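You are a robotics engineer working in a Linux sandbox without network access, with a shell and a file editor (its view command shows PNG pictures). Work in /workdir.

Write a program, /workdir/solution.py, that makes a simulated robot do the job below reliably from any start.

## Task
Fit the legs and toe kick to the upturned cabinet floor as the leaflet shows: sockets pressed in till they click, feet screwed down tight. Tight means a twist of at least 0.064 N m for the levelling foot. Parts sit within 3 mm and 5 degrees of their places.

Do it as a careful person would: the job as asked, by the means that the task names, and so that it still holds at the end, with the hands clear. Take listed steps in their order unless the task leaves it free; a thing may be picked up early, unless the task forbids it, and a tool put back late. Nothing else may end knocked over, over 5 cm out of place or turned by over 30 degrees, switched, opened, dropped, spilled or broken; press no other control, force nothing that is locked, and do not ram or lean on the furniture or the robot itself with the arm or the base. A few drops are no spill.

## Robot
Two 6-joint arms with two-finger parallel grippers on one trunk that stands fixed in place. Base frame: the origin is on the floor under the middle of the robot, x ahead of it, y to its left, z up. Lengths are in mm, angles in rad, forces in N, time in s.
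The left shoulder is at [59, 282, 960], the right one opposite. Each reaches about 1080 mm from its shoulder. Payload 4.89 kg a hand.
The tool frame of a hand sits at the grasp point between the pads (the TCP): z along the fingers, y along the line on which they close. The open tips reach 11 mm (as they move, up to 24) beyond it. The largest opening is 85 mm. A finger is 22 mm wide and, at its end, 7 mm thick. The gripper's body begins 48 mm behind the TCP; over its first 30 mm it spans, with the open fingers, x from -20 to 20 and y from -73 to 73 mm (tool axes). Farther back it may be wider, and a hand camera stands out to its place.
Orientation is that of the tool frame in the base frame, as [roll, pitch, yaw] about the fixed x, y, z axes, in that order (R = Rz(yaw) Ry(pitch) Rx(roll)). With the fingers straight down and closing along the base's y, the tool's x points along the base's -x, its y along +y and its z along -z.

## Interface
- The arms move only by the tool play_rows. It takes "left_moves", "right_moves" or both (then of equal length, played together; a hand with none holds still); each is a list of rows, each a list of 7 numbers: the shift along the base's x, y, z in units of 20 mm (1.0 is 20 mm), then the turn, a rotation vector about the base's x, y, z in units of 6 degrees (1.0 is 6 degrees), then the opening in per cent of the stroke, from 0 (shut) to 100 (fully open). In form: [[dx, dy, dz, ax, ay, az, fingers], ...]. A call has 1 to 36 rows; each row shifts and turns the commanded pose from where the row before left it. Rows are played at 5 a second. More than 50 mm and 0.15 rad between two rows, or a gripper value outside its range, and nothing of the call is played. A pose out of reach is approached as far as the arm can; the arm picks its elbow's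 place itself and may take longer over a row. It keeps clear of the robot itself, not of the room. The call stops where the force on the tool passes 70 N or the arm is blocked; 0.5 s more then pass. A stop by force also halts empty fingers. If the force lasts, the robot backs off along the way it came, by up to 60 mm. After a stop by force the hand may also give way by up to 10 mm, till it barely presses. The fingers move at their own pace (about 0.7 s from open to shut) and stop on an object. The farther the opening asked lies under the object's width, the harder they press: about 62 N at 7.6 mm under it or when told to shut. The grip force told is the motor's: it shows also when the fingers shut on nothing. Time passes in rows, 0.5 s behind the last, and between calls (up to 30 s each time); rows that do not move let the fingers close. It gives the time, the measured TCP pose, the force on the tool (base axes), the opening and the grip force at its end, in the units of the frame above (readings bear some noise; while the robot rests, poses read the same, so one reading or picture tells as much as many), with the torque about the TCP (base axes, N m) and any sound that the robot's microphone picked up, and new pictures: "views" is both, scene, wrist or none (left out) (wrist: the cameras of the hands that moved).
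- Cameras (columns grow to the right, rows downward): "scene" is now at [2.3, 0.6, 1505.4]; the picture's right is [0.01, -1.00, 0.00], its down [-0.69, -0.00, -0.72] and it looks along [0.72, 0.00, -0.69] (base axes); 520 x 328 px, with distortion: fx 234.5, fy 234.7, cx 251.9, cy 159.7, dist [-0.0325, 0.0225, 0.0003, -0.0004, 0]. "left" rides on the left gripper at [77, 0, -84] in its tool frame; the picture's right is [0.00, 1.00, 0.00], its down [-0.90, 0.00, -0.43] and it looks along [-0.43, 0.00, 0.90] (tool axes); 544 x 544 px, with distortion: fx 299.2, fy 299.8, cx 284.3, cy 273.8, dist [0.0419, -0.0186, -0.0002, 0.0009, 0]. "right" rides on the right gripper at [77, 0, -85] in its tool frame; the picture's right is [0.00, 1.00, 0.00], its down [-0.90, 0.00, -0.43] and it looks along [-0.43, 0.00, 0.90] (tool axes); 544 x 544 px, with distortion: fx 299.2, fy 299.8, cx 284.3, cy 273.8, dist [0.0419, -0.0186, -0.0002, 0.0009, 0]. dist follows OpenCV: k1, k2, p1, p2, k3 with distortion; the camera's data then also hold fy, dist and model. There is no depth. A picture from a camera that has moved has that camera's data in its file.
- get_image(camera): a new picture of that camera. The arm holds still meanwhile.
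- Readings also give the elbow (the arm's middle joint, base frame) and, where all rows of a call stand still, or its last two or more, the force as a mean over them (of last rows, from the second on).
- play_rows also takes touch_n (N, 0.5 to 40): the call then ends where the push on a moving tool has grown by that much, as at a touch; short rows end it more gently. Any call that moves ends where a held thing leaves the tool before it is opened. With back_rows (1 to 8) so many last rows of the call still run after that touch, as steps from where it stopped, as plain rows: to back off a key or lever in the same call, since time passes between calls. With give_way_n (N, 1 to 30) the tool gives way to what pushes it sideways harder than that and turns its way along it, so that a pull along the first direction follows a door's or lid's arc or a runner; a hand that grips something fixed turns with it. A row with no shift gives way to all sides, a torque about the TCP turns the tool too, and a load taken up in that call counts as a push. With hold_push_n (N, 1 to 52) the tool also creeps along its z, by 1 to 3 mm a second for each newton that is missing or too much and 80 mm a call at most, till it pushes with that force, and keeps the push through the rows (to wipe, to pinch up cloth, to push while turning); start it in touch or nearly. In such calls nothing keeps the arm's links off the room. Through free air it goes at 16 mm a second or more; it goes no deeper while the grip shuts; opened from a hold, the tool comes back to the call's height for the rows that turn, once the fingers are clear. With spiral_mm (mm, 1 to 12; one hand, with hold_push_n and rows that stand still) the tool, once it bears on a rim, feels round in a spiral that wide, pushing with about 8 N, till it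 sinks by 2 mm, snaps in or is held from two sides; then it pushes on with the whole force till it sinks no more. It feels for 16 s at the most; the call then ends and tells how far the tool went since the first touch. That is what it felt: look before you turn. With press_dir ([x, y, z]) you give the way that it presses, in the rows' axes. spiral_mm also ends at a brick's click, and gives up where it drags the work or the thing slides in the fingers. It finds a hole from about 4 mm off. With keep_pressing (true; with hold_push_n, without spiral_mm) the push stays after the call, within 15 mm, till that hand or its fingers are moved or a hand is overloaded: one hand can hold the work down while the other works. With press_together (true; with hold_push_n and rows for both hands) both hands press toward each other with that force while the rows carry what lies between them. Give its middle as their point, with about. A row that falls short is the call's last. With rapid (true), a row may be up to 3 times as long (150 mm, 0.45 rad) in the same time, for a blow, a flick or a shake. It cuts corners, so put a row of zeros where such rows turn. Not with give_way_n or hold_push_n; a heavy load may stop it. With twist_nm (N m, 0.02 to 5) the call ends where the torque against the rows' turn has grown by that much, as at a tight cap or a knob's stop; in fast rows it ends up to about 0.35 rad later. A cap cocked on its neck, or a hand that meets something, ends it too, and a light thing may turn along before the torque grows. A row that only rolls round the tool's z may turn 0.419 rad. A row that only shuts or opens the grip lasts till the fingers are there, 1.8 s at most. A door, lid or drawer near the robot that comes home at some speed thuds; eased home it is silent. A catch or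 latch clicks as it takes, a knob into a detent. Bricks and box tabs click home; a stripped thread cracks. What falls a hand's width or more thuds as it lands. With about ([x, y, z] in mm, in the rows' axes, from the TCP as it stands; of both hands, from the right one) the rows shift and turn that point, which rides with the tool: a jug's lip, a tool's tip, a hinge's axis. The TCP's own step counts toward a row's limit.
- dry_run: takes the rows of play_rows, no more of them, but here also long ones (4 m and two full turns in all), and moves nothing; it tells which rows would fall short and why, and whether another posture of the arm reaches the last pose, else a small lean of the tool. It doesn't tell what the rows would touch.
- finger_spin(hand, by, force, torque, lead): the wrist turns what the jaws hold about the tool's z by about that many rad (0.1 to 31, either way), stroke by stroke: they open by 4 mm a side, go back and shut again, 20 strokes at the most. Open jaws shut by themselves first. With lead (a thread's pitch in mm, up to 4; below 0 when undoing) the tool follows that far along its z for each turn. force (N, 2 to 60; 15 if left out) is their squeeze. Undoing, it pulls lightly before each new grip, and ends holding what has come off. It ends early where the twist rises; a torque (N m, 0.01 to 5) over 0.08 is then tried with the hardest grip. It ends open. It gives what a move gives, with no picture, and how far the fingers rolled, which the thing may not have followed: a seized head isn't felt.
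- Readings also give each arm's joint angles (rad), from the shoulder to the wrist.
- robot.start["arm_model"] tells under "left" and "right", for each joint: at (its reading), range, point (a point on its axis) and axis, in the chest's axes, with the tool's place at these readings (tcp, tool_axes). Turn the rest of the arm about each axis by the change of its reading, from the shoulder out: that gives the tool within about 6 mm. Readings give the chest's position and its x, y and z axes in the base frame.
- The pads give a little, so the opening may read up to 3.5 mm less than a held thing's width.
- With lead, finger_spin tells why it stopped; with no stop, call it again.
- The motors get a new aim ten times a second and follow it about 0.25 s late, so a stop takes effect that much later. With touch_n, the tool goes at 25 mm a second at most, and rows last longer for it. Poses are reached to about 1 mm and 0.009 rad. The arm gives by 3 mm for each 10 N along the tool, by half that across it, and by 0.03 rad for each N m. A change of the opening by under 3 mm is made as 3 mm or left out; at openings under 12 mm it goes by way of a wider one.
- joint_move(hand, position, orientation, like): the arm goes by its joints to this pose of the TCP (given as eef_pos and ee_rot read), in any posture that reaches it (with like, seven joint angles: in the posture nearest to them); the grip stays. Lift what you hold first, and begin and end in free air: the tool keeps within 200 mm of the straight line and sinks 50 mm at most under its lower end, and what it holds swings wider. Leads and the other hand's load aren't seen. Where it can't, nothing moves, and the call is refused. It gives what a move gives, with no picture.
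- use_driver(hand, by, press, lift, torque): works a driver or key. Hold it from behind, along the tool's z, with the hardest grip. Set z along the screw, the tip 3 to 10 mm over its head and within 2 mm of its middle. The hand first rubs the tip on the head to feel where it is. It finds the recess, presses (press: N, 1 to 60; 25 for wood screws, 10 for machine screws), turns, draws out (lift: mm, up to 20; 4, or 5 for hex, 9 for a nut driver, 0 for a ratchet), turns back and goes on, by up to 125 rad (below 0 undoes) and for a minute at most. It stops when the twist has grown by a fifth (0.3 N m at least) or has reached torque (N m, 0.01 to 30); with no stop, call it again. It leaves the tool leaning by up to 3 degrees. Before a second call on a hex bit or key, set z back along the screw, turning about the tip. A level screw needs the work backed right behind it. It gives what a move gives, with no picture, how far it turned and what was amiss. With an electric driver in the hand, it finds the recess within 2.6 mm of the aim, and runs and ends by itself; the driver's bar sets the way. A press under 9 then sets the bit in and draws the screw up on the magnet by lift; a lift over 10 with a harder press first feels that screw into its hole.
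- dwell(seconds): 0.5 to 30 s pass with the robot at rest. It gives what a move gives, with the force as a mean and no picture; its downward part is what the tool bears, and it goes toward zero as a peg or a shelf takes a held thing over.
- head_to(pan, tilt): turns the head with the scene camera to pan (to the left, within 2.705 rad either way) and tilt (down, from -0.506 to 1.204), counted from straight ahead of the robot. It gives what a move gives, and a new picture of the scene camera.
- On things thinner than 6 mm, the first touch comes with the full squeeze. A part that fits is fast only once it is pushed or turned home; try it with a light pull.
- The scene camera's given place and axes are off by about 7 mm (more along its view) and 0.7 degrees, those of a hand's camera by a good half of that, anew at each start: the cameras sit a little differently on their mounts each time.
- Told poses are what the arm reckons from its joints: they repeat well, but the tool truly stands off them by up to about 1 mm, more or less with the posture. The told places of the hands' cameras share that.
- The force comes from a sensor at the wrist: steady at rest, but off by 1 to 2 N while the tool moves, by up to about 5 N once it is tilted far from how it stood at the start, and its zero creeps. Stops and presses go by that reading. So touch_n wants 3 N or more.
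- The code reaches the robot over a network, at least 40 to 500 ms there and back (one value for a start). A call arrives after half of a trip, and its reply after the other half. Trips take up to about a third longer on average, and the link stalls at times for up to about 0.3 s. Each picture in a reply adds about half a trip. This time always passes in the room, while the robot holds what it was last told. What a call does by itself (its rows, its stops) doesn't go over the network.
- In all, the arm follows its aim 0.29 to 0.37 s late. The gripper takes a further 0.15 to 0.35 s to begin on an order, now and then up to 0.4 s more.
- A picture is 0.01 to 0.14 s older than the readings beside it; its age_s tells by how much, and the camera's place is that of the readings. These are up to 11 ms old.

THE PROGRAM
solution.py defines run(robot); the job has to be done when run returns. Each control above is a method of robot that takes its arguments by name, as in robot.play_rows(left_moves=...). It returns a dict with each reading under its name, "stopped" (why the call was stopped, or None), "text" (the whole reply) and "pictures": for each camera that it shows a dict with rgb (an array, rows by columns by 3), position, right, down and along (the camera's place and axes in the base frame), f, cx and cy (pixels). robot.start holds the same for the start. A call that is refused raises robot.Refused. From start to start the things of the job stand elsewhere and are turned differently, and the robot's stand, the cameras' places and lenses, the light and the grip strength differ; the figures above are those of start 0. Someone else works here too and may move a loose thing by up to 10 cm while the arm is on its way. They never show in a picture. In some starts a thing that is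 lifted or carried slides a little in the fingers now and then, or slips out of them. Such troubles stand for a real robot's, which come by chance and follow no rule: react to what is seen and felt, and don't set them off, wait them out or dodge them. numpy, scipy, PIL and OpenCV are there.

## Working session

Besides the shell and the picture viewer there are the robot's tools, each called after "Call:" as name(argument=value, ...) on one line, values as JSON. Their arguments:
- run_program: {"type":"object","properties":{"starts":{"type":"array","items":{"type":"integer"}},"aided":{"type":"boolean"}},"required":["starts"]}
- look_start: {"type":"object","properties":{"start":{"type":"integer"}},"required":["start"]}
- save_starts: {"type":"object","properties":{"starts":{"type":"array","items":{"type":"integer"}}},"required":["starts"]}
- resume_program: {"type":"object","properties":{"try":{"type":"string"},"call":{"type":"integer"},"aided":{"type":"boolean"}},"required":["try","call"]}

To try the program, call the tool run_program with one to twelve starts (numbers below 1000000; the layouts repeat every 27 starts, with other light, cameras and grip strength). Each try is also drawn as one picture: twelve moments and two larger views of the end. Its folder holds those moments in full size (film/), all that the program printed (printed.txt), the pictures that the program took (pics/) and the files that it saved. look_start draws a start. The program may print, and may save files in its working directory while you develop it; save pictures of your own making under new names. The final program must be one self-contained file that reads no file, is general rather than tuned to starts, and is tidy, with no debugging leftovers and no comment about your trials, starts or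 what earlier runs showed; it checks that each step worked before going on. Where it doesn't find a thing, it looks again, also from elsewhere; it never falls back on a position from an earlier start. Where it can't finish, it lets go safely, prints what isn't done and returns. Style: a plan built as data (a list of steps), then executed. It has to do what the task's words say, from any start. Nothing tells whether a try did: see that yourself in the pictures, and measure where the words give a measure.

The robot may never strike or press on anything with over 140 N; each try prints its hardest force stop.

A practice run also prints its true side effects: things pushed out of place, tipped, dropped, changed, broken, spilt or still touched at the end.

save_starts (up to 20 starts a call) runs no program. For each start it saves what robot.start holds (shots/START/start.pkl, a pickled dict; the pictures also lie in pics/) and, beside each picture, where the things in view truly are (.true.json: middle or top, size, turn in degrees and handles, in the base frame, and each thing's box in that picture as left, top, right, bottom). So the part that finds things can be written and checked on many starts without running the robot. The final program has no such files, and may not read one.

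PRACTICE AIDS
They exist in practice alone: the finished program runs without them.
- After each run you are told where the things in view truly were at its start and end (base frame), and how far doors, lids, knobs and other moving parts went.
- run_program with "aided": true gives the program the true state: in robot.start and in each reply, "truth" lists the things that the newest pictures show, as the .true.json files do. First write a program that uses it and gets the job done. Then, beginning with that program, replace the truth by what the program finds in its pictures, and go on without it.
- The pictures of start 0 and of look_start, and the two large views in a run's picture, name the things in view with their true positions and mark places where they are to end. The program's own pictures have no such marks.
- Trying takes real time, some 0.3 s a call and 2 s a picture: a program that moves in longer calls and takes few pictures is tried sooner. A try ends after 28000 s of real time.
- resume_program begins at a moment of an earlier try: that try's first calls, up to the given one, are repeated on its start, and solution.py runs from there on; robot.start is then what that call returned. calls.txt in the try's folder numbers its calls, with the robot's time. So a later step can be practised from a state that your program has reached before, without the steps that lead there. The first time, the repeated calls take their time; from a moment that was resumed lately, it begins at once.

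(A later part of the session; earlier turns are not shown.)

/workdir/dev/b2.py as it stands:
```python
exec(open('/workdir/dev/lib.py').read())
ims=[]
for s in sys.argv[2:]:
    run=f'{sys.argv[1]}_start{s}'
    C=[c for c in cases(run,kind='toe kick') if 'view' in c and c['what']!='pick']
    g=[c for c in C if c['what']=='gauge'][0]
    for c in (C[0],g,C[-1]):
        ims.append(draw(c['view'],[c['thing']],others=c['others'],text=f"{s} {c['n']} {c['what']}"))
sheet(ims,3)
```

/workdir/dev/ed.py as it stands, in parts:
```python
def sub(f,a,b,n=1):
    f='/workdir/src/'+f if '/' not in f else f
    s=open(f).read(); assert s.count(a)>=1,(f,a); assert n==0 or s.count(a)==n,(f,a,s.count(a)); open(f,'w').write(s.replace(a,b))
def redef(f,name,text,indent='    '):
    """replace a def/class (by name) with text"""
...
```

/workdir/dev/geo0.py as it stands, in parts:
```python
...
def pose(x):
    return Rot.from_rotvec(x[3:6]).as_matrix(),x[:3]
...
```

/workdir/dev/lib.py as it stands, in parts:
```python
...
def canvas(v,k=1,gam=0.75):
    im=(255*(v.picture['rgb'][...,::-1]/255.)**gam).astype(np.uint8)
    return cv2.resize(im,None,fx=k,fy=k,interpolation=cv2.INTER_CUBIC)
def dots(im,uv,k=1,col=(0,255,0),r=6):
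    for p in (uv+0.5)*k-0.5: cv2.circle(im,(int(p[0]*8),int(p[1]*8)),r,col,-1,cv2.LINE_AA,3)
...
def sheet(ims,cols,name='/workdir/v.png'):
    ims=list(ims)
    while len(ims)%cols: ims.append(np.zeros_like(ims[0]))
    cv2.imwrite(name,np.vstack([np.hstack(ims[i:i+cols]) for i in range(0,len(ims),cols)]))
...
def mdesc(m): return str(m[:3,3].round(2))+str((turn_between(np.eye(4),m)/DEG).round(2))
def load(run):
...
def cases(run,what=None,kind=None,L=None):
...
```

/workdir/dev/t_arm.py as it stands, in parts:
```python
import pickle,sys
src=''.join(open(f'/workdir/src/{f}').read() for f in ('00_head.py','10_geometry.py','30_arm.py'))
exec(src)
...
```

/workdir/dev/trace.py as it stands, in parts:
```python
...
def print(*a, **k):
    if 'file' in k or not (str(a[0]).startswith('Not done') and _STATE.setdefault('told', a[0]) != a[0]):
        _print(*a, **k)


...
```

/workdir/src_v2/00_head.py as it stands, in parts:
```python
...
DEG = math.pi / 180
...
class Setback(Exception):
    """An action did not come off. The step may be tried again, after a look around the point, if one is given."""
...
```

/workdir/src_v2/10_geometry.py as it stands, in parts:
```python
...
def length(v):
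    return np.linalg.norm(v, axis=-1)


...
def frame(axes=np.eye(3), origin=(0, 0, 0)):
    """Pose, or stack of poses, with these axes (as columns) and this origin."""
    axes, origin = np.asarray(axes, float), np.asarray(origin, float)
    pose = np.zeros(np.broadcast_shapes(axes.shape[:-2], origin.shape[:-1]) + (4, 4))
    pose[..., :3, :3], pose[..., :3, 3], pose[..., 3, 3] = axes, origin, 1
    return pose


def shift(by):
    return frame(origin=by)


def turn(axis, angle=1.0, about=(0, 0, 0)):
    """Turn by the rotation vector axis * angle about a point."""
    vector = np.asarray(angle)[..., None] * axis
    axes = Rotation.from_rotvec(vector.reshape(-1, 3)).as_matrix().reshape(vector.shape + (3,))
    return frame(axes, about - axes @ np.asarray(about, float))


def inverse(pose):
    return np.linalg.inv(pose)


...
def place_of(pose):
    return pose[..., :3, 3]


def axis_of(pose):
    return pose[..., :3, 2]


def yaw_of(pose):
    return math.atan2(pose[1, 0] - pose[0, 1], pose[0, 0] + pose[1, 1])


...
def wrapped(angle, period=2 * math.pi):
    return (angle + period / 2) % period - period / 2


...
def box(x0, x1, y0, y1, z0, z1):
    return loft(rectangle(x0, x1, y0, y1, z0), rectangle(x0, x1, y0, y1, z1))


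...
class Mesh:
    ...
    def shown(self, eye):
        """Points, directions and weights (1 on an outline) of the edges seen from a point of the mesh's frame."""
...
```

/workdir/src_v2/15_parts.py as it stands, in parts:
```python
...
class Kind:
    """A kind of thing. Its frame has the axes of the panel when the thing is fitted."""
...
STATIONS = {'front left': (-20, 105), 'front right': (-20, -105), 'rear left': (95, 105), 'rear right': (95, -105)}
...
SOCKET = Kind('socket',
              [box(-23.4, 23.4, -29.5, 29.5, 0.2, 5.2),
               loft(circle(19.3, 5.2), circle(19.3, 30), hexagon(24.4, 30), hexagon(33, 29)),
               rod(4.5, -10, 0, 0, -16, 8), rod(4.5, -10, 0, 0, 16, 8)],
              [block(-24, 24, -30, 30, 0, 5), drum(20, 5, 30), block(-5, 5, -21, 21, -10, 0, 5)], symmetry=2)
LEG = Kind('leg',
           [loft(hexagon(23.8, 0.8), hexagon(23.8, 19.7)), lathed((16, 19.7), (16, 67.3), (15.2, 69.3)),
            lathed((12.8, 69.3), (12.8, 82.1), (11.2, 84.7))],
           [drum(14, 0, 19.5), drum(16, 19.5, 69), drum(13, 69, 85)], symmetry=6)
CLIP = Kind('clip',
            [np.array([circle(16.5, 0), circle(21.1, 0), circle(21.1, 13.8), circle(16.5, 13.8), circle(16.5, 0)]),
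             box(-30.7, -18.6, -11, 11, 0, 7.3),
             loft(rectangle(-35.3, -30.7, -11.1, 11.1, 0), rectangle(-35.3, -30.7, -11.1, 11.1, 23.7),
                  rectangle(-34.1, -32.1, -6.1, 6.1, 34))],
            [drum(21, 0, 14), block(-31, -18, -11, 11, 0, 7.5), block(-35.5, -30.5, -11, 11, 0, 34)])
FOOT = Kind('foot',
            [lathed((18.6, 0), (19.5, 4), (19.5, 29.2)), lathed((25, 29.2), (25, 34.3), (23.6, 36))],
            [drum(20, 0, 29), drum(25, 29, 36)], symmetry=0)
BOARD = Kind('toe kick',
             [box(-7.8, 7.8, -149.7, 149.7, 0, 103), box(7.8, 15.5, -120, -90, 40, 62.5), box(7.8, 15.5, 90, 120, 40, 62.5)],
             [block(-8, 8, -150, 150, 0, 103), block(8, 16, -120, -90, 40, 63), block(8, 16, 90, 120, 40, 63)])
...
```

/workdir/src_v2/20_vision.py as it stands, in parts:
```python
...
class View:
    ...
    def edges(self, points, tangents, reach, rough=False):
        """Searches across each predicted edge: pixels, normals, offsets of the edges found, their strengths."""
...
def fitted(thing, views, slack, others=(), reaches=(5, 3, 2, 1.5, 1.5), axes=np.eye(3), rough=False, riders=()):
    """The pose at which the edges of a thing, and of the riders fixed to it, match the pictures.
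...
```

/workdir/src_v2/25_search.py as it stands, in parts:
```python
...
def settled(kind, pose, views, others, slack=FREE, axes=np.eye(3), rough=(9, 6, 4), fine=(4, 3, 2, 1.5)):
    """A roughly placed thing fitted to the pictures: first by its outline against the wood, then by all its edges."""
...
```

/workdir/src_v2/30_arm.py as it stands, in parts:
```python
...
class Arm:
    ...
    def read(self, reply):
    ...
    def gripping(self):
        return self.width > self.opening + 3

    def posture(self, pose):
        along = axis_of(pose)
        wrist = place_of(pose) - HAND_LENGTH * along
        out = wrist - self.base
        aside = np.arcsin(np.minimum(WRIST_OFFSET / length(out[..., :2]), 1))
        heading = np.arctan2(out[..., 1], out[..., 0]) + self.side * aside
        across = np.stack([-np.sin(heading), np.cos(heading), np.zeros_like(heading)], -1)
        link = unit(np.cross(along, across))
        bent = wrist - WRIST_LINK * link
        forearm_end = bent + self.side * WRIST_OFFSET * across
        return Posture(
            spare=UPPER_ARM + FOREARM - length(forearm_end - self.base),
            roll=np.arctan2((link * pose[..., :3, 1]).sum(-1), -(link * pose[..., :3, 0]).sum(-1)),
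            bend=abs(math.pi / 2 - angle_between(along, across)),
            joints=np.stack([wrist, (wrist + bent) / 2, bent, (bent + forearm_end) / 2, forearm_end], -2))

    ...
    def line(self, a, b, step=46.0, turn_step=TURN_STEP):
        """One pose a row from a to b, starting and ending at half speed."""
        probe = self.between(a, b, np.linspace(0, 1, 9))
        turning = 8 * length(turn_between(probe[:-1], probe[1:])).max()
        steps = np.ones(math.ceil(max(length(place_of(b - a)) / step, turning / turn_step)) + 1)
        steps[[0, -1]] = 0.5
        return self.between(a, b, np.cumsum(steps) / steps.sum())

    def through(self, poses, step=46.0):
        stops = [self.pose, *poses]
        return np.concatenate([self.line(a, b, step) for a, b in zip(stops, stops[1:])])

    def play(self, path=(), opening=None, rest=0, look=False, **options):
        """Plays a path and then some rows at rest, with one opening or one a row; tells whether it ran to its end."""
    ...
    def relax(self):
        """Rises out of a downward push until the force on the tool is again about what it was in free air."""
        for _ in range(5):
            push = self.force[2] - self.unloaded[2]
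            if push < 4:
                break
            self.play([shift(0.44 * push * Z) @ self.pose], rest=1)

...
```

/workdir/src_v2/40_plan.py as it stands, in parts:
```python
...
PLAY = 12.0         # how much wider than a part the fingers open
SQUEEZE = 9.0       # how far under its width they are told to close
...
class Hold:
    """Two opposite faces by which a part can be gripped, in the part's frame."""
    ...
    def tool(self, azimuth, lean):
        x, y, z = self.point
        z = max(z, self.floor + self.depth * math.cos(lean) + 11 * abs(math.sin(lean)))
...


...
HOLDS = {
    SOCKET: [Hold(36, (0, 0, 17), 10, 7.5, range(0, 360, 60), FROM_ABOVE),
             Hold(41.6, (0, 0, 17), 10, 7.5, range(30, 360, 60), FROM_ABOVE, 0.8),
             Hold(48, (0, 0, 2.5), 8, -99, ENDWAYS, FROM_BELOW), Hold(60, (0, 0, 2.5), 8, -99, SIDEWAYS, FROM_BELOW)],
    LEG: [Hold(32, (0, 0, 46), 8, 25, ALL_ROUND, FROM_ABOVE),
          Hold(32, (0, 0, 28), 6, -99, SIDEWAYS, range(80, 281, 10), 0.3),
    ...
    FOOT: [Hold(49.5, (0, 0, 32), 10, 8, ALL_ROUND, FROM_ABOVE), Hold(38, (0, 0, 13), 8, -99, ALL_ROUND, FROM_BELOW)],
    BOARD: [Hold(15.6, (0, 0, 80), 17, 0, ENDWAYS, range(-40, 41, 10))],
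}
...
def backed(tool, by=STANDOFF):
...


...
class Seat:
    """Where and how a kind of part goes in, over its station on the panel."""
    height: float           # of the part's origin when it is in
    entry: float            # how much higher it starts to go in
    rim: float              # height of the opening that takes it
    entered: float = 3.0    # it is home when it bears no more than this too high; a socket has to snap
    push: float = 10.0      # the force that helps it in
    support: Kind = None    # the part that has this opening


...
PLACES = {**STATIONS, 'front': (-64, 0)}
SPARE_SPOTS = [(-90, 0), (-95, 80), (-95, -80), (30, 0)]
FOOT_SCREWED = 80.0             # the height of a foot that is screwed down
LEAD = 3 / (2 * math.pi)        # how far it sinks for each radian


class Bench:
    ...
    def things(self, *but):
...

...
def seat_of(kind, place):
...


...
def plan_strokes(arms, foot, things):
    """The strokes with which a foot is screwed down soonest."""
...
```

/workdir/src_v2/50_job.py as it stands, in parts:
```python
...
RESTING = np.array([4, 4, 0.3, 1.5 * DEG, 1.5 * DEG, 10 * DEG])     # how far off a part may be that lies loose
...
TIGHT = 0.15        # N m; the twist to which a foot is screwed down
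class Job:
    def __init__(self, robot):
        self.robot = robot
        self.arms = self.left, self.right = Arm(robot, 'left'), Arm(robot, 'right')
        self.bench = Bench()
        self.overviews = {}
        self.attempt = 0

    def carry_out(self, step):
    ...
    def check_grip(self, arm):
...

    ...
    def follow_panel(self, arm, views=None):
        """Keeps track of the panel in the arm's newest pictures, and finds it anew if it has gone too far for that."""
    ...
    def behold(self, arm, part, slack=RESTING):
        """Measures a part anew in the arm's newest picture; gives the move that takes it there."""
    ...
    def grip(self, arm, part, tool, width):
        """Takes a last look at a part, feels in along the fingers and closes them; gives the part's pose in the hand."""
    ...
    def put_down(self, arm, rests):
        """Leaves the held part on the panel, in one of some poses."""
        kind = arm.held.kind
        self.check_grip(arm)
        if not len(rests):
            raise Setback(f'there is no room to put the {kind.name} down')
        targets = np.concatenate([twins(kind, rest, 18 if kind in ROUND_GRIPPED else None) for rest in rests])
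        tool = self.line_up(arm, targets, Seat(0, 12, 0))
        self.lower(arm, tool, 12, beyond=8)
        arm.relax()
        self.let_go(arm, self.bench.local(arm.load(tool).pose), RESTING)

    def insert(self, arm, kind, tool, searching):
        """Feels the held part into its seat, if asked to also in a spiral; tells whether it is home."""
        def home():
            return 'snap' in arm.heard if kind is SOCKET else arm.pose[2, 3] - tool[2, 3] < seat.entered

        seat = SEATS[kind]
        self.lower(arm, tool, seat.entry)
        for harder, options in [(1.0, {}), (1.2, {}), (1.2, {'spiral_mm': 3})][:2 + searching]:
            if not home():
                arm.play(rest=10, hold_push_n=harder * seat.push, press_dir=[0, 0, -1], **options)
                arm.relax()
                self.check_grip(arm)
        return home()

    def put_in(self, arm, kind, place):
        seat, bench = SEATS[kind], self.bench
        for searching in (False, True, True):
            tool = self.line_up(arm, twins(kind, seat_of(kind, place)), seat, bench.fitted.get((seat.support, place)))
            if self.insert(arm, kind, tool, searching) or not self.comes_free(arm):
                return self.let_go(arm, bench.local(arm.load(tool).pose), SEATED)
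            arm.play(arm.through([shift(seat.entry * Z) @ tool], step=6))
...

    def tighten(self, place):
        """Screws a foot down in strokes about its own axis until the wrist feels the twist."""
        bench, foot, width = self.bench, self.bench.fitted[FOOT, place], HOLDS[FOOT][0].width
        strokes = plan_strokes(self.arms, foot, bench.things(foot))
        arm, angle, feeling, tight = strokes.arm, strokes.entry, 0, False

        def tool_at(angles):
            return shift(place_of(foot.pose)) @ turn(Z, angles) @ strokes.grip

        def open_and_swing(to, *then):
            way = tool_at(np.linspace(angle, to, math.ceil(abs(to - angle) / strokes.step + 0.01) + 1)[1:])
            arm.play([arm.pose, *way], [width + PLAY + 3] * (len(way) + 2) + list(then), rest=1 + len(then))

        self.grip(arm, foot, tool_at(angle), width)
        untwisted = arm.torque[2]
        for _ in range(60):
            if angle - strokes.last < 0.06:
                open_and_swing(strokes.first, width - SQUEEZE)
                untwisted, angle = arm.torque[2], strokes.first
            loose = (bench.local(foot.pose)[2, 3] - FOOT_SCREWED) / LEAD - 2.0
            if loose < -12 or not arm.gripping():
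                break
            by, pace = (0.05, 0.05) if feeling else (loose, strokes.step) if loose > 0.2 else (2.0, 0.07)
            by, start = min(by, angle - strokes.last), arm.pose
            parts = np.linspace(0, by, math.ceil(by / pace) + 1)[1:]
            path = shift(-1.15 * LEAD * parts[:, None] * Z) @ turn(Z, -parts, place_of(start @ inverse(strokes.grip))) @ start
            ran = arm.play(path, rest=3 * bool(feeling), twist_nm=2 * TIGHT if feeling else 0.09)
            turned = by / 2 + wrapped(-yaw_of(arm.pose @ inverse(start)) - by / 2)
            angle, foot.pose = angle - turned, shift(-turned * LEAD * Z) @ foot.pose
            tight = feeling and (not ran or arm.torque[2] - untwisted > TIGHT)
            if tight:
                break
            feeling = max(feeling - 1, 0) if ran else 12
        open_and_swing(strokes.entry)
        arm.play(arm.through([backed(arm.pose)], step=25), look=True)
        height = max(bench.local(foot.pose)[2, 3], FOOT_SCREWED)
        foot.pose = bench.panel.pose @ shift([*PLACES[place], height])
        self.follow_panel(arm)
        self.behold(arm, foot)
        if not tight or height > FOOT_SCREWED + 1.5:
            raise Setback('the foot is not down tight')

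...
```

View /workdir/v.png

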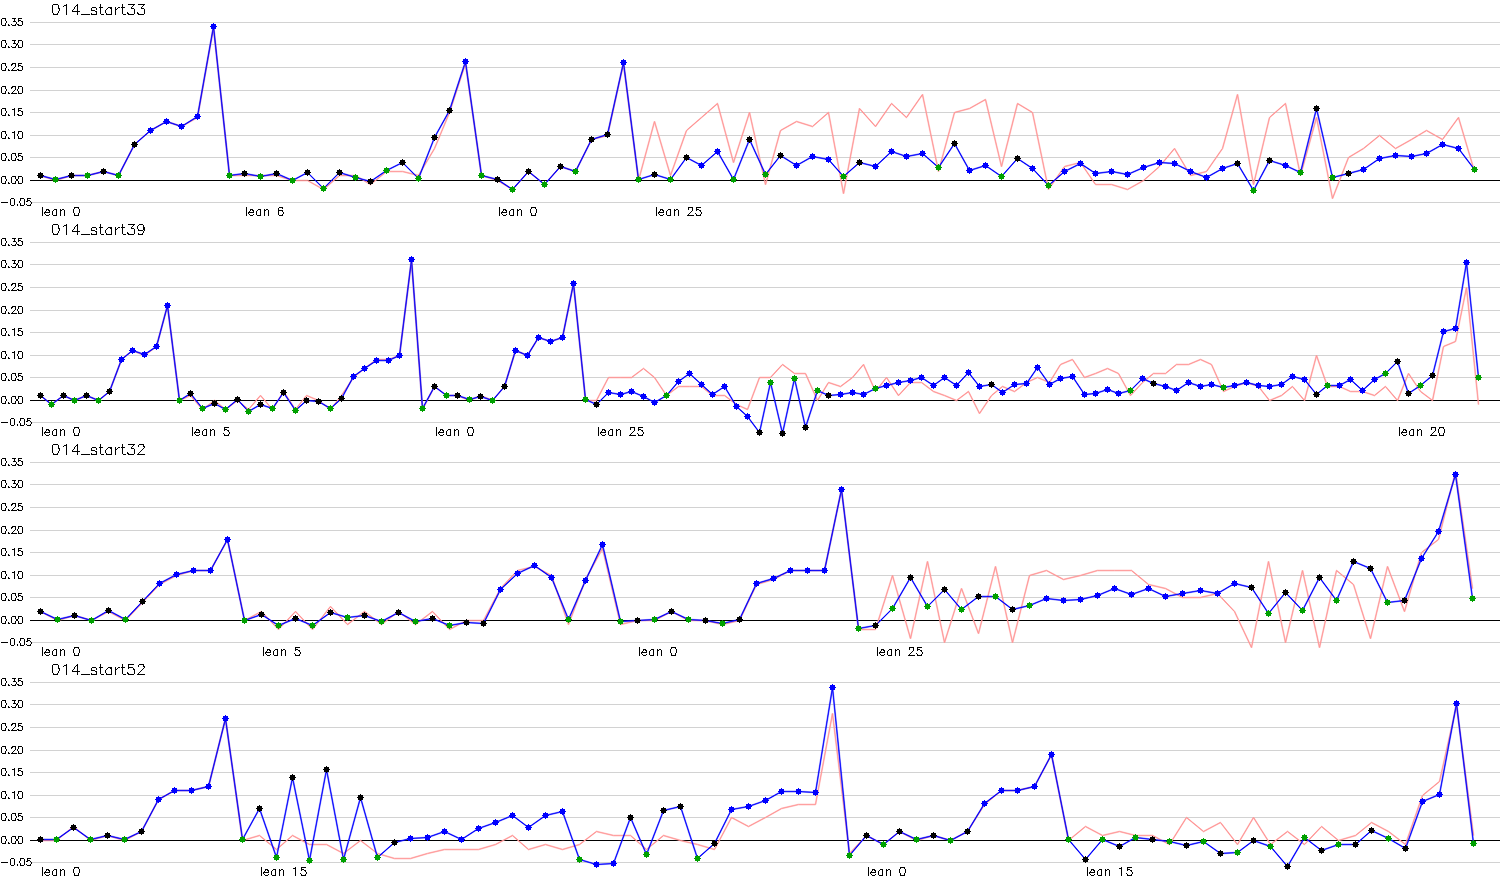

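```bash
cd /workdir; cat > dev/tq3.py <<'EOF'
exec(open('/workdir/dev/lib.py').read())
for d in sorted(sum((glob.glob(f'/workdir/runs/{n}_start*') for n in sys.argv[1:]),[])):
    out=[];tot=0;prev=None;ramp=None;last=None;where=None;mx=0
    with open(d+'/log.pkl','rb') as f:
        while True:
            try: n,a,r=pickle.load(f)
            except EOFError: break
            s='left' if 'left_moves' in a else 'right'
            R=Rotation.from_euler('xyz',r[s+'_ee_rot']).as_matrix()
            if 'twist_nm' in a:
                p=np.array(r[s+'_eef_pos'])
                if where is not None and length((p-where)[:2])>50: out.append(last); tot=0; ramp=None; mx=0
                where=p
                R0=Rotation.from_euler('xyz',prev[s+'_ee_rot']).as_matrix(); by=-np.sum(a[s+'_moves'],0)[5]*6*DEG
                tot+=by/2+wrapped(-yaw_of(frame(R@R0.T))-by/2)
                T=np.array(r[s+'_torque'])@R[:,2]/R[2,2]
                if a['twist_nm']>.1 and T>0.085 and ramp is None: ramp=tot
                if tot<17.5: mx=max(mx,T)
                last='l%2.0f %.2f>%.2f %.2f (%.2f)'%(math.degrees(math.acos(min(1,-R[2,2]))),ramp or 0,tot,T,mx)
            prev=r
    print(d[-11:].ljust(11),*out,last,sep=' | ')
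EOF
python dev/tq3.py 013 014
```

```text
/013_start1 | l 1 18.77>18.97 0.26 (0.04) | l 5 18.70>18.95 0.19 (0.08) | l 0 18.78>18.97 0.24 (0.02) | l 1 18.72>18.92 0.17 (0.02)
013_start10 | l 0 18.79>18.93 0.17 (0.02) | l 5 18.74>18.94 0.29 (0.06) | l 1 18.87>18.96 0.22 (0.00) | l 0 18.86>18.91 0.01 (0.01)
013_start11 | l 0 18.79>18.98 0.22 (0.02) | l 1 18.91>18.91 0.23 (0.03) | l 1 18.73>18.93 0.16 (0.02) | l 5 18.80>18.93 0.08 (0.07)
013_start13 | l 0 18.76>18.99 0.25 (0.02) | l10 18.67>18.88 0.09 (0.09) | l 1 18.87>18.96 0.21 (0.00) | l15 18.92>18.92 0.26 (0.00)
013_start15 | l 1 18.81>18.96 0.16 (0.00) | l 0 18.83>18.92 0.12 (0.02) | l 1 18.85>18.99 0.27 (0.02) | l 5 18.84>18.99 0.15 (0.08)
013_start17 | l 1 18.85>18.94 0.14 (0.00) | l 5 18.71>19.00 0.23 (0.06) | l 0 18.75>18.97 0.24 (0.03) | l 0 18.96>18.96 0.15 (0.03)
013_start21 | l 1 18.78>18.97 0.23 (0.07) | l 0 18.67>18.94 0.21 (0.06) | l 1 18.84>18.99 0.27 (0.01) | l 5 18.78>18.97 0.25 (0.04)
013_start24 | l 1 18.79>18.94 0.14 (0.02) | l 1 18.73>18.97 0.29 (0.02) | l 1 18.72>18.91 0.18 (0.04) | l 5 18.73>18.86 0.14 (0.07)
013_start26 | l 1 18.78>18.97 0.29 (0.03) | l 5 18.83>18.92 0.17 (0.01) | l 1 18.81>18.95 0.18 (0.02) | l 1 18.76>18.96 0.22 (0.02)
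/013_start3 | l 0 18.98>18.98 0.26 (0.03) | l10 18.74>18.94 0.32 (0.02) | l 1 18.74>18.99 0.32 (0.04) | l15 18.81>18.86 0.13 (0.12)
/013_start4 | l 0 18.81>18.96 0.21 (0.02) | l 0 18.80>18.93 0.17 (0.03) | l 1 18.87>18.96 0.14 (0.00) | l 5 18.93>18.98 0.19 (0.00)
/013_start9 | l 0 18.84>18.97 0.23 (0.01) | l 1 18.83>18.98 0.27 (0.02) | l 1 18.81>18.96 0.20 (0.00) | l 6 18.78>18.91 0.17 (0.01)
014_start27 | l 1 18.99>18.99 0.33 (0.03) | l10 18.70>18.88 0.19 (0.04) | l 2 18.75>18.99 0.33 (0.03) | l15 18.79>18.95 0.34 (0.04)
014_start29 | l 1 18.80>18.99 0.28 (0.02) | l 0 18.74>18.90 0.25 (0.04) | l 1 18.70>18.84 0.14 (0.03) | l 5 18.78>18.97 0.22 (0.03)
014_start32 | l 1 18.81>18.96 0.18 (0.02) | l 5 18.79>18.97 0.17 (0.02) | l 0 18.80>18.98 0.29 (0.02) | l25 18.92>18.97 0.32 (0.13)
014_start33 | l 1 18.82>19.01 0.34 (0.02) | l 4 18.93>18.93 0.26 (0.04) | l 0 18.97>18.97 0.26 (0.03) | l25 0.00>16.42 0.07 (0.16)
014_start39 | l 0 18.77>18.97 0.21 (0.01) | l 5 18.80>18.92 0.31 (0.02) | l 0 18.76>18.99 0.26 (0.03) | l20 18.86>18.94 0.31 (0.08)
014_start43 | l 1 18.77>18.97 0.33 (0.03) | l10 18.80>18.96 0.20 (0.09) | l 0 18.75>18.99 0.38 (0.04) | l15 18.77>18.93 0.33 (0.12)
014_start45 | l 0 18.88>18.97 0.18 (0.00) | l15 18.78>18.92 0.17 (0.03) | l 1 18.79>18.98 0.19 (0.03) | l10 18.81>18.96 0.11 (0.06)
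014_start46 | l 0 18.84>18.99 0.36 (0.06) | l 0 18.71>18.87 0.17 (0.06) | l 1 18.81>18.96 0.28 (0.02) | l 0 18.76>18.89 0.17 (0.02)
014_start47 | l 1 19.03>19.03 0.22 (0.03) | l 0 18.82>18.93 0.27 (0.03) | l 0 18.98>18.98 0.27 (0.04) | l 5 18.85>18.98 0.22 (0.07)
014_start49 | l 0 18.78>18.98 0.20 (0.03) | l 1 18.73>18.88 0.23 (0.02) | l 1 18.72>18.96 0.28 (0.03) | l 5 18.83>18.97 0.34 (0.04)
014_start50 | l 0 18.80>18.94 0.18 (0.03) | l 0 18.71>18.86 0.24 (0.04) | l 1 18.83>18.97 0.24 (0.01) | l 1 18.85>18.97 0.23 (0.00)
014_start52 | l 0 18.78>18.98 0.27 (0.03) | l15 18.73>18.93 0.34 (0.16) | l 1 18.78>18.93 0.19 (0.02) | l15 18.88>18.98 0.30 (0.00)
```

```bash
cd /workdir; for s in 49 52; do sed -n '/slide the toe/,/centre/p' runs/014_start$s/trace.txt | sed "s/'hold_push_n'/p/; s/, 'press_dir': \[0, 0, -1\]//" | cut -c1-170; done; python dev/b2.py 014 49 52
```

```text
[284 933] == slide the toe kick down on the tongues
[284 933]   pick left toe kick (774.8 384.8 750.0 y-89.8 t0.3) lean 0 w 15.6 cost 1.0 
[285 938]   behold toe kick [0.9 0.2 0. ] [ 0.2 -0.2  0.2] merit 0.67 local (-0.6 404.9 -18.2 y-89.7 t0.0)
[286 940]   behold toe kick [-0.3 -0.2  0.1] [ 0.  0. -0.] merit 0.57 local (-0.8 404.7 -18.0 y-89.7 t0.0)
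[291 950]   lifted w 16.0
[292 954]   gauge [-0.3 -0.6 -2.6] [-0.1  0.5  0.2] merit 0.80
[292 954]   track [ 0.1  0.6 -0.3] [-0.  -0.  -0.1] merit 0.77 n 28
[293 956]   lined up lean 1 part (-64.0 -0.0 0.5 y-0.0 t0.0)
[294 959]   lower short 59.1 F [ 1.1 -0.4 -0.2] stopped in row 11 (l 
[295 962]     play 0 {p: 10.0} z 905.0 F [-1.2  1.2  2.4] Tz -0.08 w 16.0  
[297 966]     play 0 {p: 12.0} z 898.0 F [-2.4  2.3  8.2] Tz -0.02 w 16.0  
[298 967]   insert False [ 0.2 -0.2 41.1] [-0.8 -0.1  0.1]
[301 973]   gauge [ -0.  -19.6   4.9] [-10.3   0.   -0.1] merit 0.78
[301 973]   track [ 0.2 -0.3  0.1] [ 0.  0. -0.] merit 0.77 n 29
[302 976]   lined up lean 10 part (-64.0 0.0 0.5 y-0.0 t0.0)
[303 981]   lower short 22.4 F [-0.2 -0.5  0.6] stopped in row 24 (l 
[304 984]     play 0 {p: 10.0} z 877.0 F [-3.6  0.8  5.7] Tz -0.12 w 16.0  
[306 988]     play 0 {p: 12.0} z 876.6 F [-4.1  0.9  7.9] Tz -0.09 w 16.0  
[308 1006]     play 0 {p: 12.0, 'spiral_mm': 3} z 875.3 F [-2.5 -0.1  5.6] Tz 0.22 w 16.0  
[309 1008]   insert False [-0.2  2.  21.1] [ 0.3  0.2 -0.7]
[312 1015]   gauge [-0.2 -0.2  0.9] [-0.3 -0.1  0.2] merit 0.86
[312 1015]   track [ 2.3 -1.2  0. ] [0.  0.  0.3] merit 0.89 n 91
[313 1018]   lined up lean 11 part (-64.0 0.0 0.5 y0.0 t0.0)
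[314 1024]   lower short 23.0 F [-0.5 -0.7  1.1] stopped in row 24 (l 
[315 1026]     play 0 {p: 10.0} z 876.2 F [-3.7  0.   6.5] Tz 0.06 w 16.0  
[317 1030]     play 0 {p: 12.0} z 876.4 F [-4.2 -0.3  8.3] Tz 0.05 w 16.0  
[319 1042]     play 0 {p: 12.0, 'spiral_mm': 3} z 874.4 F [-2.3 -0.5  7.1] Tz 0.00 w 16.0  
[320 1043]   insert False [-5.8  4.3 20.6] [-0.1 -0.3  0.7]
[322 1047]   RECOVER the toe kick does not go in
[323 1050]   gauge [ 0.1 -0.1  0.2] [-0.2  0.  -0.2] merit 0.83
[323 1050]   track [ 0.5  0.7 -0. ] [-0.  -0.   0.1] merit 0.69 n 18
[324 1052]   lined up lean 11 part (-93.8 0.0 0.0 y0.0 t0.0)
[325 1054]   lower short 1.4 F [ 0.  -0.3  1.3] stopped in row 7 (le 
[328 1062]   track [-1.4  0.  -0.2] [-0. -0. -0.] merit 0.85 n 149
[328 1062]   behold toe kick [3.9 7.4 0.1] [0.  0.  0.1] merit 0.89 local (-90.0 7.4 0.1 y0.1 t0.0)
[328 1062]   pick right toe kick (688.5 -13.2 767.9 y0.4 t0.0) lean 0 w 15.6 cost 0.9 
[330 1071]   behold toe kick [-0.4  1.7  0.1] [-0.  -0.  -0.5] merit 0.93 local (-90.3 9.1 0.2 y-0.4 t0.0)
[331 1075]   behold toe kick [ 0.2 -0.2  0.1] [ 0.  -0.  -0.1] merit 0.50 local (-90.2 8.9 0.3 y-0.5 t0.0)
[336 1085]   lifted w 16.0
[337 1087]   gauge [0.3 0.5 1.8] [-0.1  0.3 -0.3] merit 0.80
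[337 1087]   track [-0.4  1.5 -0.2] [-0.   0.  -0.7] merit 0.72 n 30
[338 1089]   lined up lean 0 part (-64.0 0.0 0.5 y-0.0 t0.0)
[339 1096]   lower short 1.6 F [ 0.  -0.7  1.9] stopped in row 31 (r 
[339 1096]   insert True [0.3 0.6 1.6] [ 0.2  0.1 -0.2]
[342 1104]   track [ 0.4 -0.3  0.3] [ 0.  -0.  -0.1] merit 0.85 n 163
[342 1104]   behold toe kick [-0.1  0.1  0.1] [-0.  0. -0.] merit 0.94 local (-64.1 0.1 0.6 y-0.0 t0.0)
[342 1104]   accepted
[342 1104] == centre the toe kick
[319 1125] == slide the toe kick down on the tongues
[319 1125]   pick left toe kick (825.1 384.0 749.7 y-90.1 t0.1) lean 0 w 15.6 cost 1.1 
[320 1128]   behold toe kick [ 0.1 -0.2  0. ] [ 0.   0.1 -0.1] merit 0.75 local (0.5 404.6 -18.5 y-90.0 t0.0)
[321 1131]   behold toe kick [-0.1 -0.4  0.1] [-0.   0.   0.1] merit 0.54 local (0.3 404.2 -18.3 y-90.0 t0.0)
[326 1143]   lifted w 16.0
[327 1148]   gauge [-0.  -0.   0.8] [-0.1 -0.2 -0.2] merit 0.83
[327 1148]   track [ 0.3 -0.  -0.1] [-0. -0.  0.] merit 0.76 n 31
[328 1150]   lined up lean 0 part (-64.0 -0.0 0.5 y-0.0 t0.0)
[329 1157]   lower short 6.7 F [ 0.4 -0.6  1.5] stopped in row 29 (l 
[330 1160]     play 0 {p: 10.0} z 861.0 F [-2.   1.7  6. ] Tz 0.01 w 16.0  
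[332 1165]     play 0 {p: 12.0} z 861.0 F [-2.   1.9  8.9] Tz 0.02 w 16.0  
[334 1168]   insert False [ 0.9 -0.9  7.6] [0.1 0.1 0.4]
[337 1176]   gauge [-0.  -0.4 -5.2] [ 0.1 -0.2  0. ] merit 0.84
[337 1176]   track [-0.3 -0.2 -0.1] [-0. -0. -0.] merit 0.75 n 31
[338 1178]   lined up lean 0 part (-64.0 0.0 0.5 y0.0 t0.0)
[339 1185]   lower short 2.1 F [1.6 0.4 0.6] stopped in row 31 (l 
[339 1185]   insert True [1.  0.2 2.1] [ 0.1 -0.1  0.5]
[342 1194]   track [ 0.3 -0.   0.3] [ 0. -0. -0.] merit 0.87 n 166
[342 1194]   behold toe kick [-0.1  0.   0.2] [-0.   0.   0.5] merit 0.93 local (-64.1 0.0 0.7 y0.5 t0.0)
[342 1194]   accepted
[342 1194] == centre the toe kick
```

View /workdir/v.png

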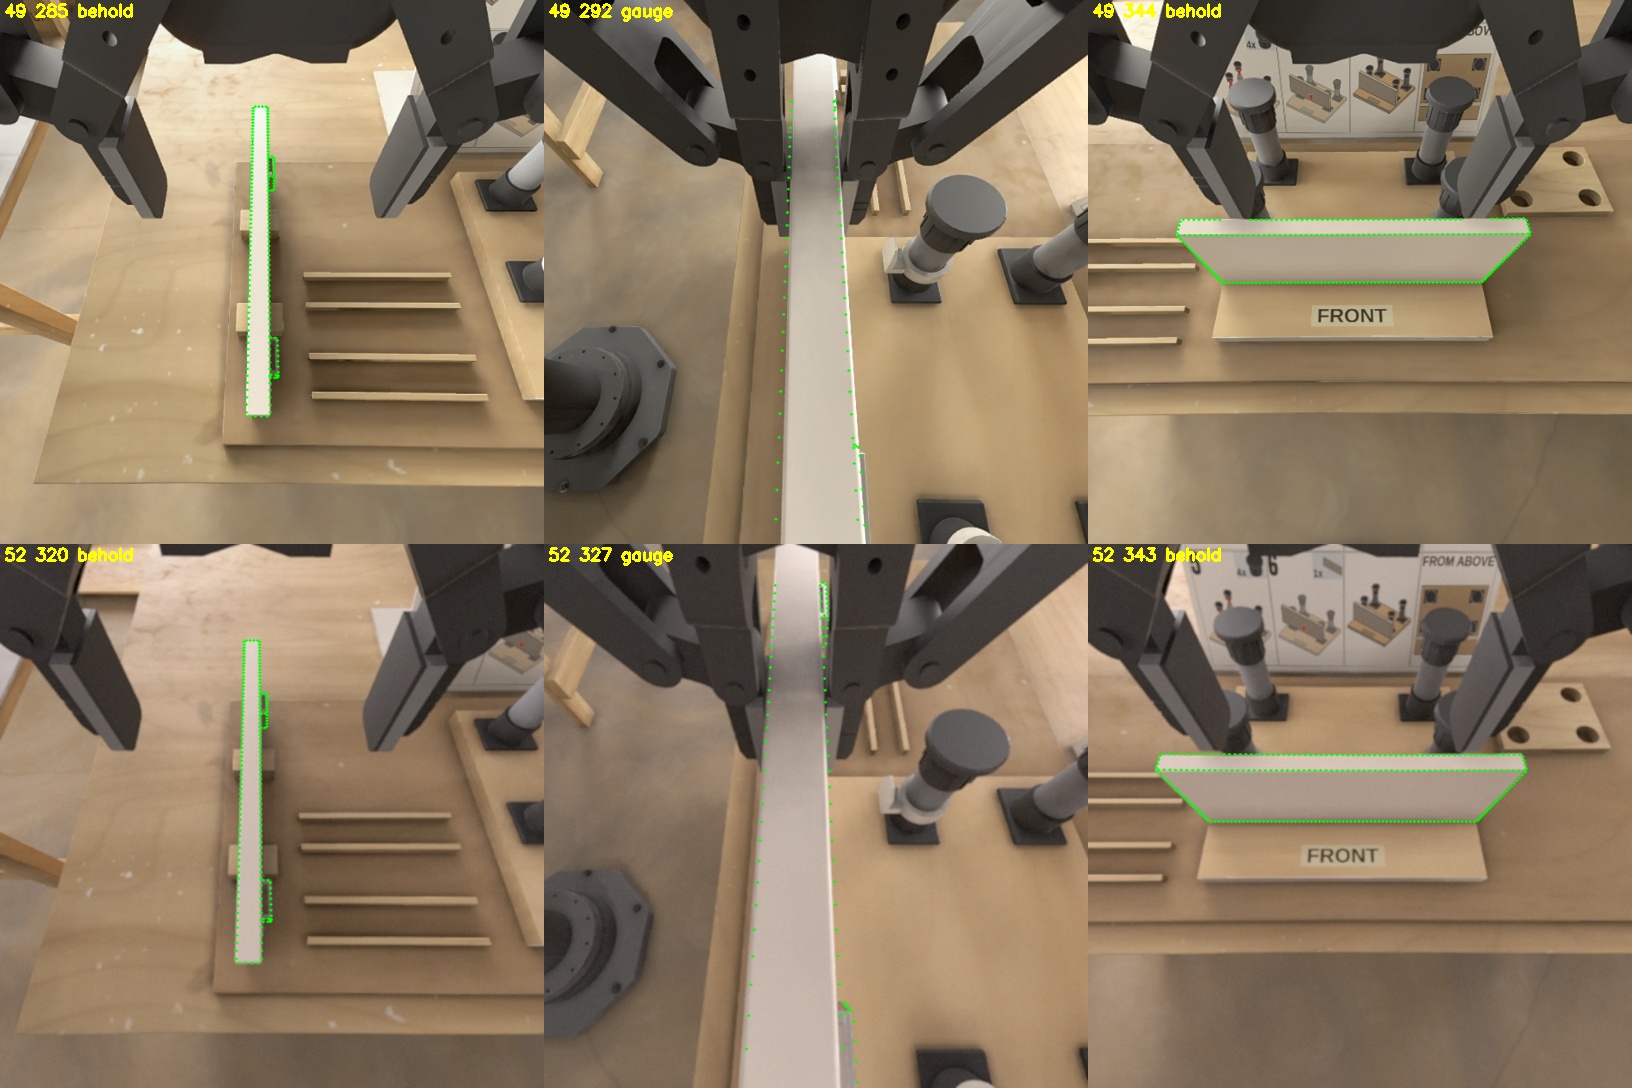

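```bash
cd /workdir; cat > dev/b4.py <<'EOF'
exec(open('/workdir/dev/lib.py').read())
ims=[]
for run,n in (('014_start29',331),('014_start50',317),('014_start52',321)):
    c=[c for c in cases(run,kind='toe kick',what='behold') if c['n']==n][0]
    v=c['view']
    t=max((settled(BOARD,c['pose'],[v],c['others'],RESTING,**k) for k in ({}, {'rough': (), 'fine': (8, 6, 4, 3, 2, 1.5)})),key=lambda t:t.merit)
    print(t.merit,mdesc(inverse(c['pose'])@t.pose))
    p,tg,w=v.shown(t,c['others']); px,nm,off,st=v.edges(p,tg,2)
    g=np.minimum(2*st,1)*np.exp(-0.5*(off/0.9)**2)
    im=canvas(v); dots(im,px[g>0.5],r=9); dots(im,px[g<=0.5],col=(0,0,255),r=9); ims.append(np.ascontiguousarray(im[::-1,::-1]))
sheet(ims,3)
EOF
python dev/b4.py
```

```text
0.8121107593728194 [ 2.   -0.12  0.09][ 0.52 -0.94  0.04]
0.8414893941748082 [1.4  0.23 0.06][-0.06 -0.83 -0.07]
0.7792823971419737 [ 1.23 -0.11  0.09][ 0.02 -0.92  0.07]
```

View /workdir/v.png

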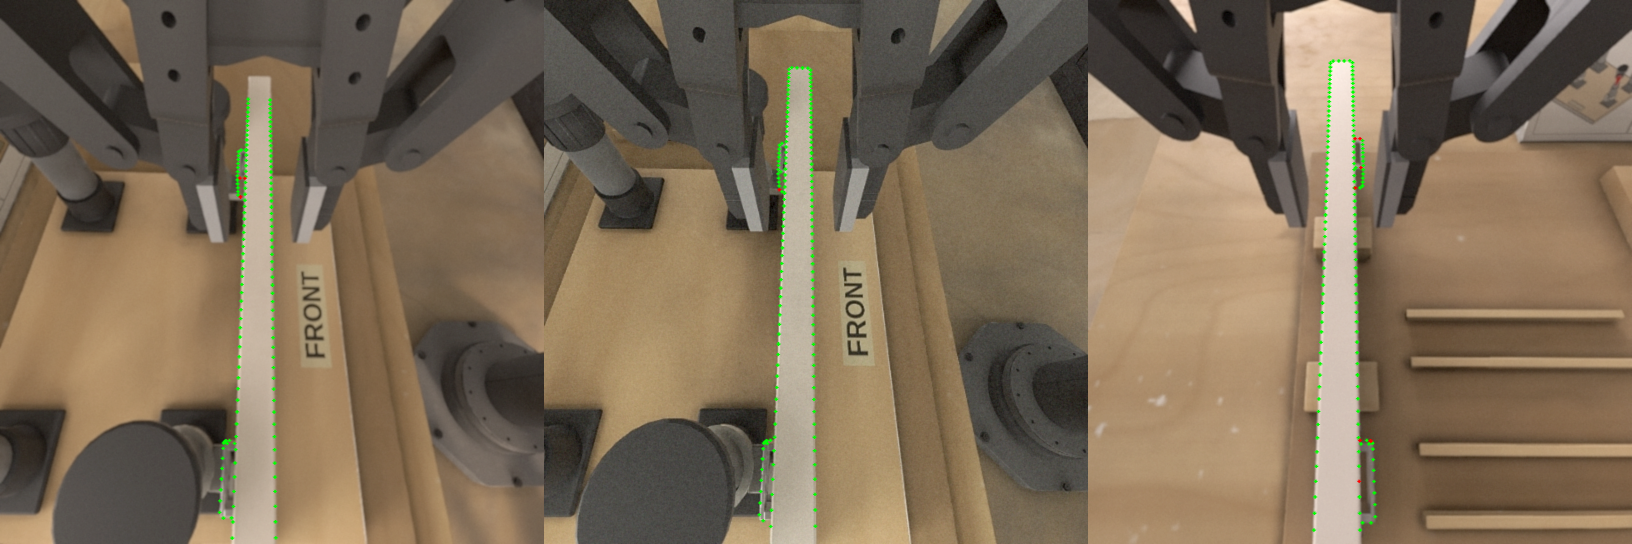

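```bash
cd /workdir; cat > dev/b5.py <<'EOF'
exec(open('/workdir/dev/lib.py').read())
C=[]
for s in (27,29,43,46,50,52):
    C+=[c for c in cases(f'014_start{s}',kind='toe kick',what='behold') if 'view' in c]
print(len(C))
for c in C: c['pose']=settled(BOARD,c['pose'],[c['view']],c['others'],RESTING*[1,1,1,.02,.02,1]).pose
def kind(h,px,z0,z1,top,ln,p0,p1): return Kind('toe kick',[box(-h,h,-ln,ln,0,top),box(h,px,-p1,-p0,z0,z1),box(h,px,p0,p1,z0,z1)],[])
def score(v):
    k=kind(*v); return np.mean([settled(k,c['pose'],[c['view']],c['others'],[2,2,0.3,0.03*DEG,0.03*DEG,DEG],rough=(),fine=(3,2,1.5)).merit for c in C])
v=np.array([7.8,15.5,40,62.5,103,149.7,90,120]); best=score(v); print(best)
for scale in (1,1,.5):
    for i,st in enumerate((.2,.4,1.5,1,.6,.4,.8,.8)):
        for sg in (1,-1):
            imp=False
            while True:
                w=v.copy(); w[i]+=sg*st*scale; m=score(w)
                if m>best+1e-4: v,best,imp=w,m,True
                else: break
            if imp: break
    print(v,best,flush=True)
EOF
timeout 570 python dev/b5.py
```

```text
39
0.8718339640701367
[  8.   16.3  40.   62.5 103.  149.7  90.  119.2] 0.9118218987267059
[  8.   16.3  40.   62.5 103.  149.7  90.  119.2] 0.9118218987267059
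[  8.    16.3   40.75  62.5  103.   149.9   90.   119.2 ] 0.9128533449503848
```

```bash
cd /workdir; python dev/calls.py 014_start33 212 212 300; python dev/calls.py 014_start33 238 238 300; cat > /tmp/e.py <<'EOF'
exec(open('/workdir/dev/ed.py').read())
sub('15_parts.py' if 'BOARD = Kind' in open('/workdir/src/15_parts.py').read() else '10_geometry.py',
 "[box(-7.8, 7.8, -149.7, 149.7, 0, 103), box(7.8, 15.5, -120, -90, 40, 62.5), box(7.8, 15.5, 90, 120, 40, 62.5)],",
 "[box(-8, 8, -150, 150, 0, 103), box(8, 16.3, -119.5, -90, 40.5, 62.5), box(8, 16.3, 90, 119.5, 40.5, 62.5)],")
f='15_parts.py' if 'BOARD = Kind' in open('/workdir/src/15_parts.py').read() else '10_geometry.py'
sub('40_plan.py',"Hold(15.6, (0, 0, 80)","Hold(16, (0, 0, 80)")
sub('40_plan.py',"    push: float = 10.0      # the force that helps it in\n","    pushes: tuple = (10,)   # the forces that help it in, one after the other\n")
sub('40_plan.py',"""SEATS = {SOCKET: Seat(0, 17, 0, push=43), LEG: Seat(10.5, 27, 30, 4, support=SOCKET), CLIP: Seat(30, 73, 95, 4, support=LEG),
         FOOT: Seat(89, 15, 95, support=LEG), BOARD: Seat(0.5, 84, 64)}
""","""SEATS = {SOCKET: Seat(0, 17, 0, pushes=(22, 42, 52)),
         LEG: Seat(10.5, 27, 30, 4, support=SOCKET),
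         CLIP: Seat(30, 73, 95, 4, support=LEG),
         FOOT: Seat(89, 15, 95, support=LEG),
         BOARD: Seat(0.5, 84, 64, pushes=(6,))}
""")
sub('40_plan.py',"""FOOT_SCREWED = 80.0             # the height of a foot that is screwed down
LEAD = 3 / (2 * math.pi)        # how far it sinks for each radian
""","""THREAD = 6 * math.pi            # the turn that screws a foot down
LEAD = 3 / (2 * math.pi)        # how far it sinks for each radian
""")
sub('30_arm.py',"""    def posture(self, pose):""","""    def twist(self):
        \"\"\"The torque about the vertical, judged from that about the tool's own axis, which reads steadiest.\"\"\"
        return self.torque @ axis_of(self.pose) / self.pose[2, 2]

    def posture(self, pose):""")
sub('50_job.py',"        self.overviews = {}\n","        self.overviews = {}\n        self.unscrewed = dict.fromkeys(STATIONS, THREAD)\n")
redef('50_job.py','lower','''
    def lower(self, arm, tool, beyond=5.0):
        """Lowers the held part toward a tool pose until it bears; tells how far short of that pose it stays."""
        arm.unloaded, arm.heard = arm.force, ''
        start = shift((arm.pose[2, 3] - tool[2, 3]) * Z) @ tool
        arm.play(arm.line(start, shift(-beyond * Z) @ tool, step=3), touch_n=4)
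        self.check_grip(arm)
        return arm.pose[2, 3] - tool[2, 3]

    def meet_tongues(self, arm, tool):
        """Lowers the toe kick a little in front of the tongues, then brings its back against them."""
        ahead, against, free = shift(np.outer([-2.5, 2.0, 0.5], self.bench.panel.pose[:3, 0]) + 32 * Z) @ tool
        if self.lower(arm, ahead, beyond=0) < 3:
            arm.play(arm.through([against, free], step=1.5), rest=1)
''')
sub('50_job.py',"self.lower(arm, tool, 12, beyond=8)","self.lower(arm, tool, beyond=8)")
redef('50_job.py','insert','''
    def insert(self, arm, kind, tool, searching):
        """Feels the held part into its seat, if asked to also in a spiral; tells whether it is home."""
        def home():
            return 'snap' in arm.heard if kind is SOCKET else arm.pose[2, 3] - tool[2, 3] < seat.entered

        seat = SEATS[kind]
        if kind is BOARD:
            self.meet_tongues(arm, tool)
        self.lower(arm, tool)
        for push in seat.pushes:
            if not home():
                arm.play(rest=10, hold_push_n=push, press_dir=[0, 0, -1])
        arm.relax()
        if searching and not home():
            arm.play(rest=10, hold_push_n=max(seat.pushes), press_dir=[0, 0, -1], spiral_mm=3)
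            arm.relax()
        self.check_grip(arm)
        return home()
''')
redef('50_job.py','tighten','''
    def tighten(self, place):
        """Screws a foot down in strokes about its own axis, slowly at the thread's end, until the wrist feels the twist."""
        bench, foot, width = self.bench, self.bench.fitted[FOOT, place], HOLDS[FOOT][0].width
        strokes = plan_strokes(self.arms, foot, bench.things(foot))
        arm, angle, left = strokes.arm, strokes.entry, self.unscrewed[place]
        untwisted, tight = arm.twist(), False

        def tool_at(angles):
            return shift(place_of(foot.pose)) @ turn(Z, angles) @ strokes.grip

        def open_and_swing(to, *then):
            way = tool_at(np.linspace(angle, to, math.ceil(abs(to - angle) / strokes.step + 0.01) + 1)[1:])
            arm.play([arm.pose, *way], [width + PLAY + 3] * (len(way) + 2) + list(then), rest=1 + len(then))

        self.grip(arm, foot, tool_at(angle), width)
        for _ in range(50):
            if angle - strokes.last < 0.06:
                open_and_swing(strokes.first, width - SQUEEZE)
                angle = strokes.first
            if tight or not arm.gripping():
                break
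            feeling = left < 0.2
            by, pace = (max(0.05, -left / 4), 0.07) if feeling else (left - 0.15, strokes.step)
            by, start = min(by, angle - strokes.last), arm.pose
            parts = np.linspace(0, by, math.ceil(by / pace) + 1)[1:]
            path = shift(-1.15 * LEAD * parts[:, None] * Z) @ turn(Z, -parts, place_of(start @ inverse(strokes.grip))) @ start
            arm.play(path, rest=3 * feeling, twist_nm=2 * TIGHT)
            turned = by / 2 + wrapped(-yaw_of(arm.pose @ inverse(start)) - by / 2)
            angle, foot.pose = angle - turned, shift(-turned * LEAD * Z) @ foot.pose
            left = self.unscrewed[place] = left - turned
            tight = arm.twist() - untwisted > (TIGHT if left < 0 else 2 * TIGHT) or (feeling and 'twist' in arm.stopped)
            if tight or left < -2 * math.pi:
                break
        open_and_swing(strokes.entry)
        arm.play(arm.through([backed(arm.pose)], step=25), look=True)
        foot.pose = bench.panel.pose @ shift(-LEAD * (THREAD - max(left, 0)) * Z) @ seat_of(FOOT, place)
        self.follow_panel(arm)
        self.behold(arm, foot)
        if not tight or left > 1:
            raise Setback('the foot is not down tight')
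''')
sub('50_job.py',"            if tight or not arm.gripping():\n","            if not arm.gripping():\n")
EOF
python /tmp/e.py; grep -n "FOOT_SCREWED" src/*.py dev/trace.py
```

```text
212 729.7 r 29 [ 0.1  0.2 -1.1] rot [   0.   -0. -115.] o40 {'twist_nm': 0.09} [ 804.2 -174.3  891. ] F [ 0.7 -0.9 -0.2] Tz 0.08 w 49.8 stopped in row 29 (right hand): the torque grew by the amount asked; the commanded pose is now the measured one 
238 850.4 r 4 [ 0.  0. -0.] rot [-0.  0. -3.] o40 {'twist_nm': 0.3} [ 919.4 -174.6  890.8] F [ 0.3 -0.3  0.2] Tz 0.26 w 49.8 stopped in row 2 (right hand): the torque grew by the amount asked; the commanded pose is now the measured one 
```

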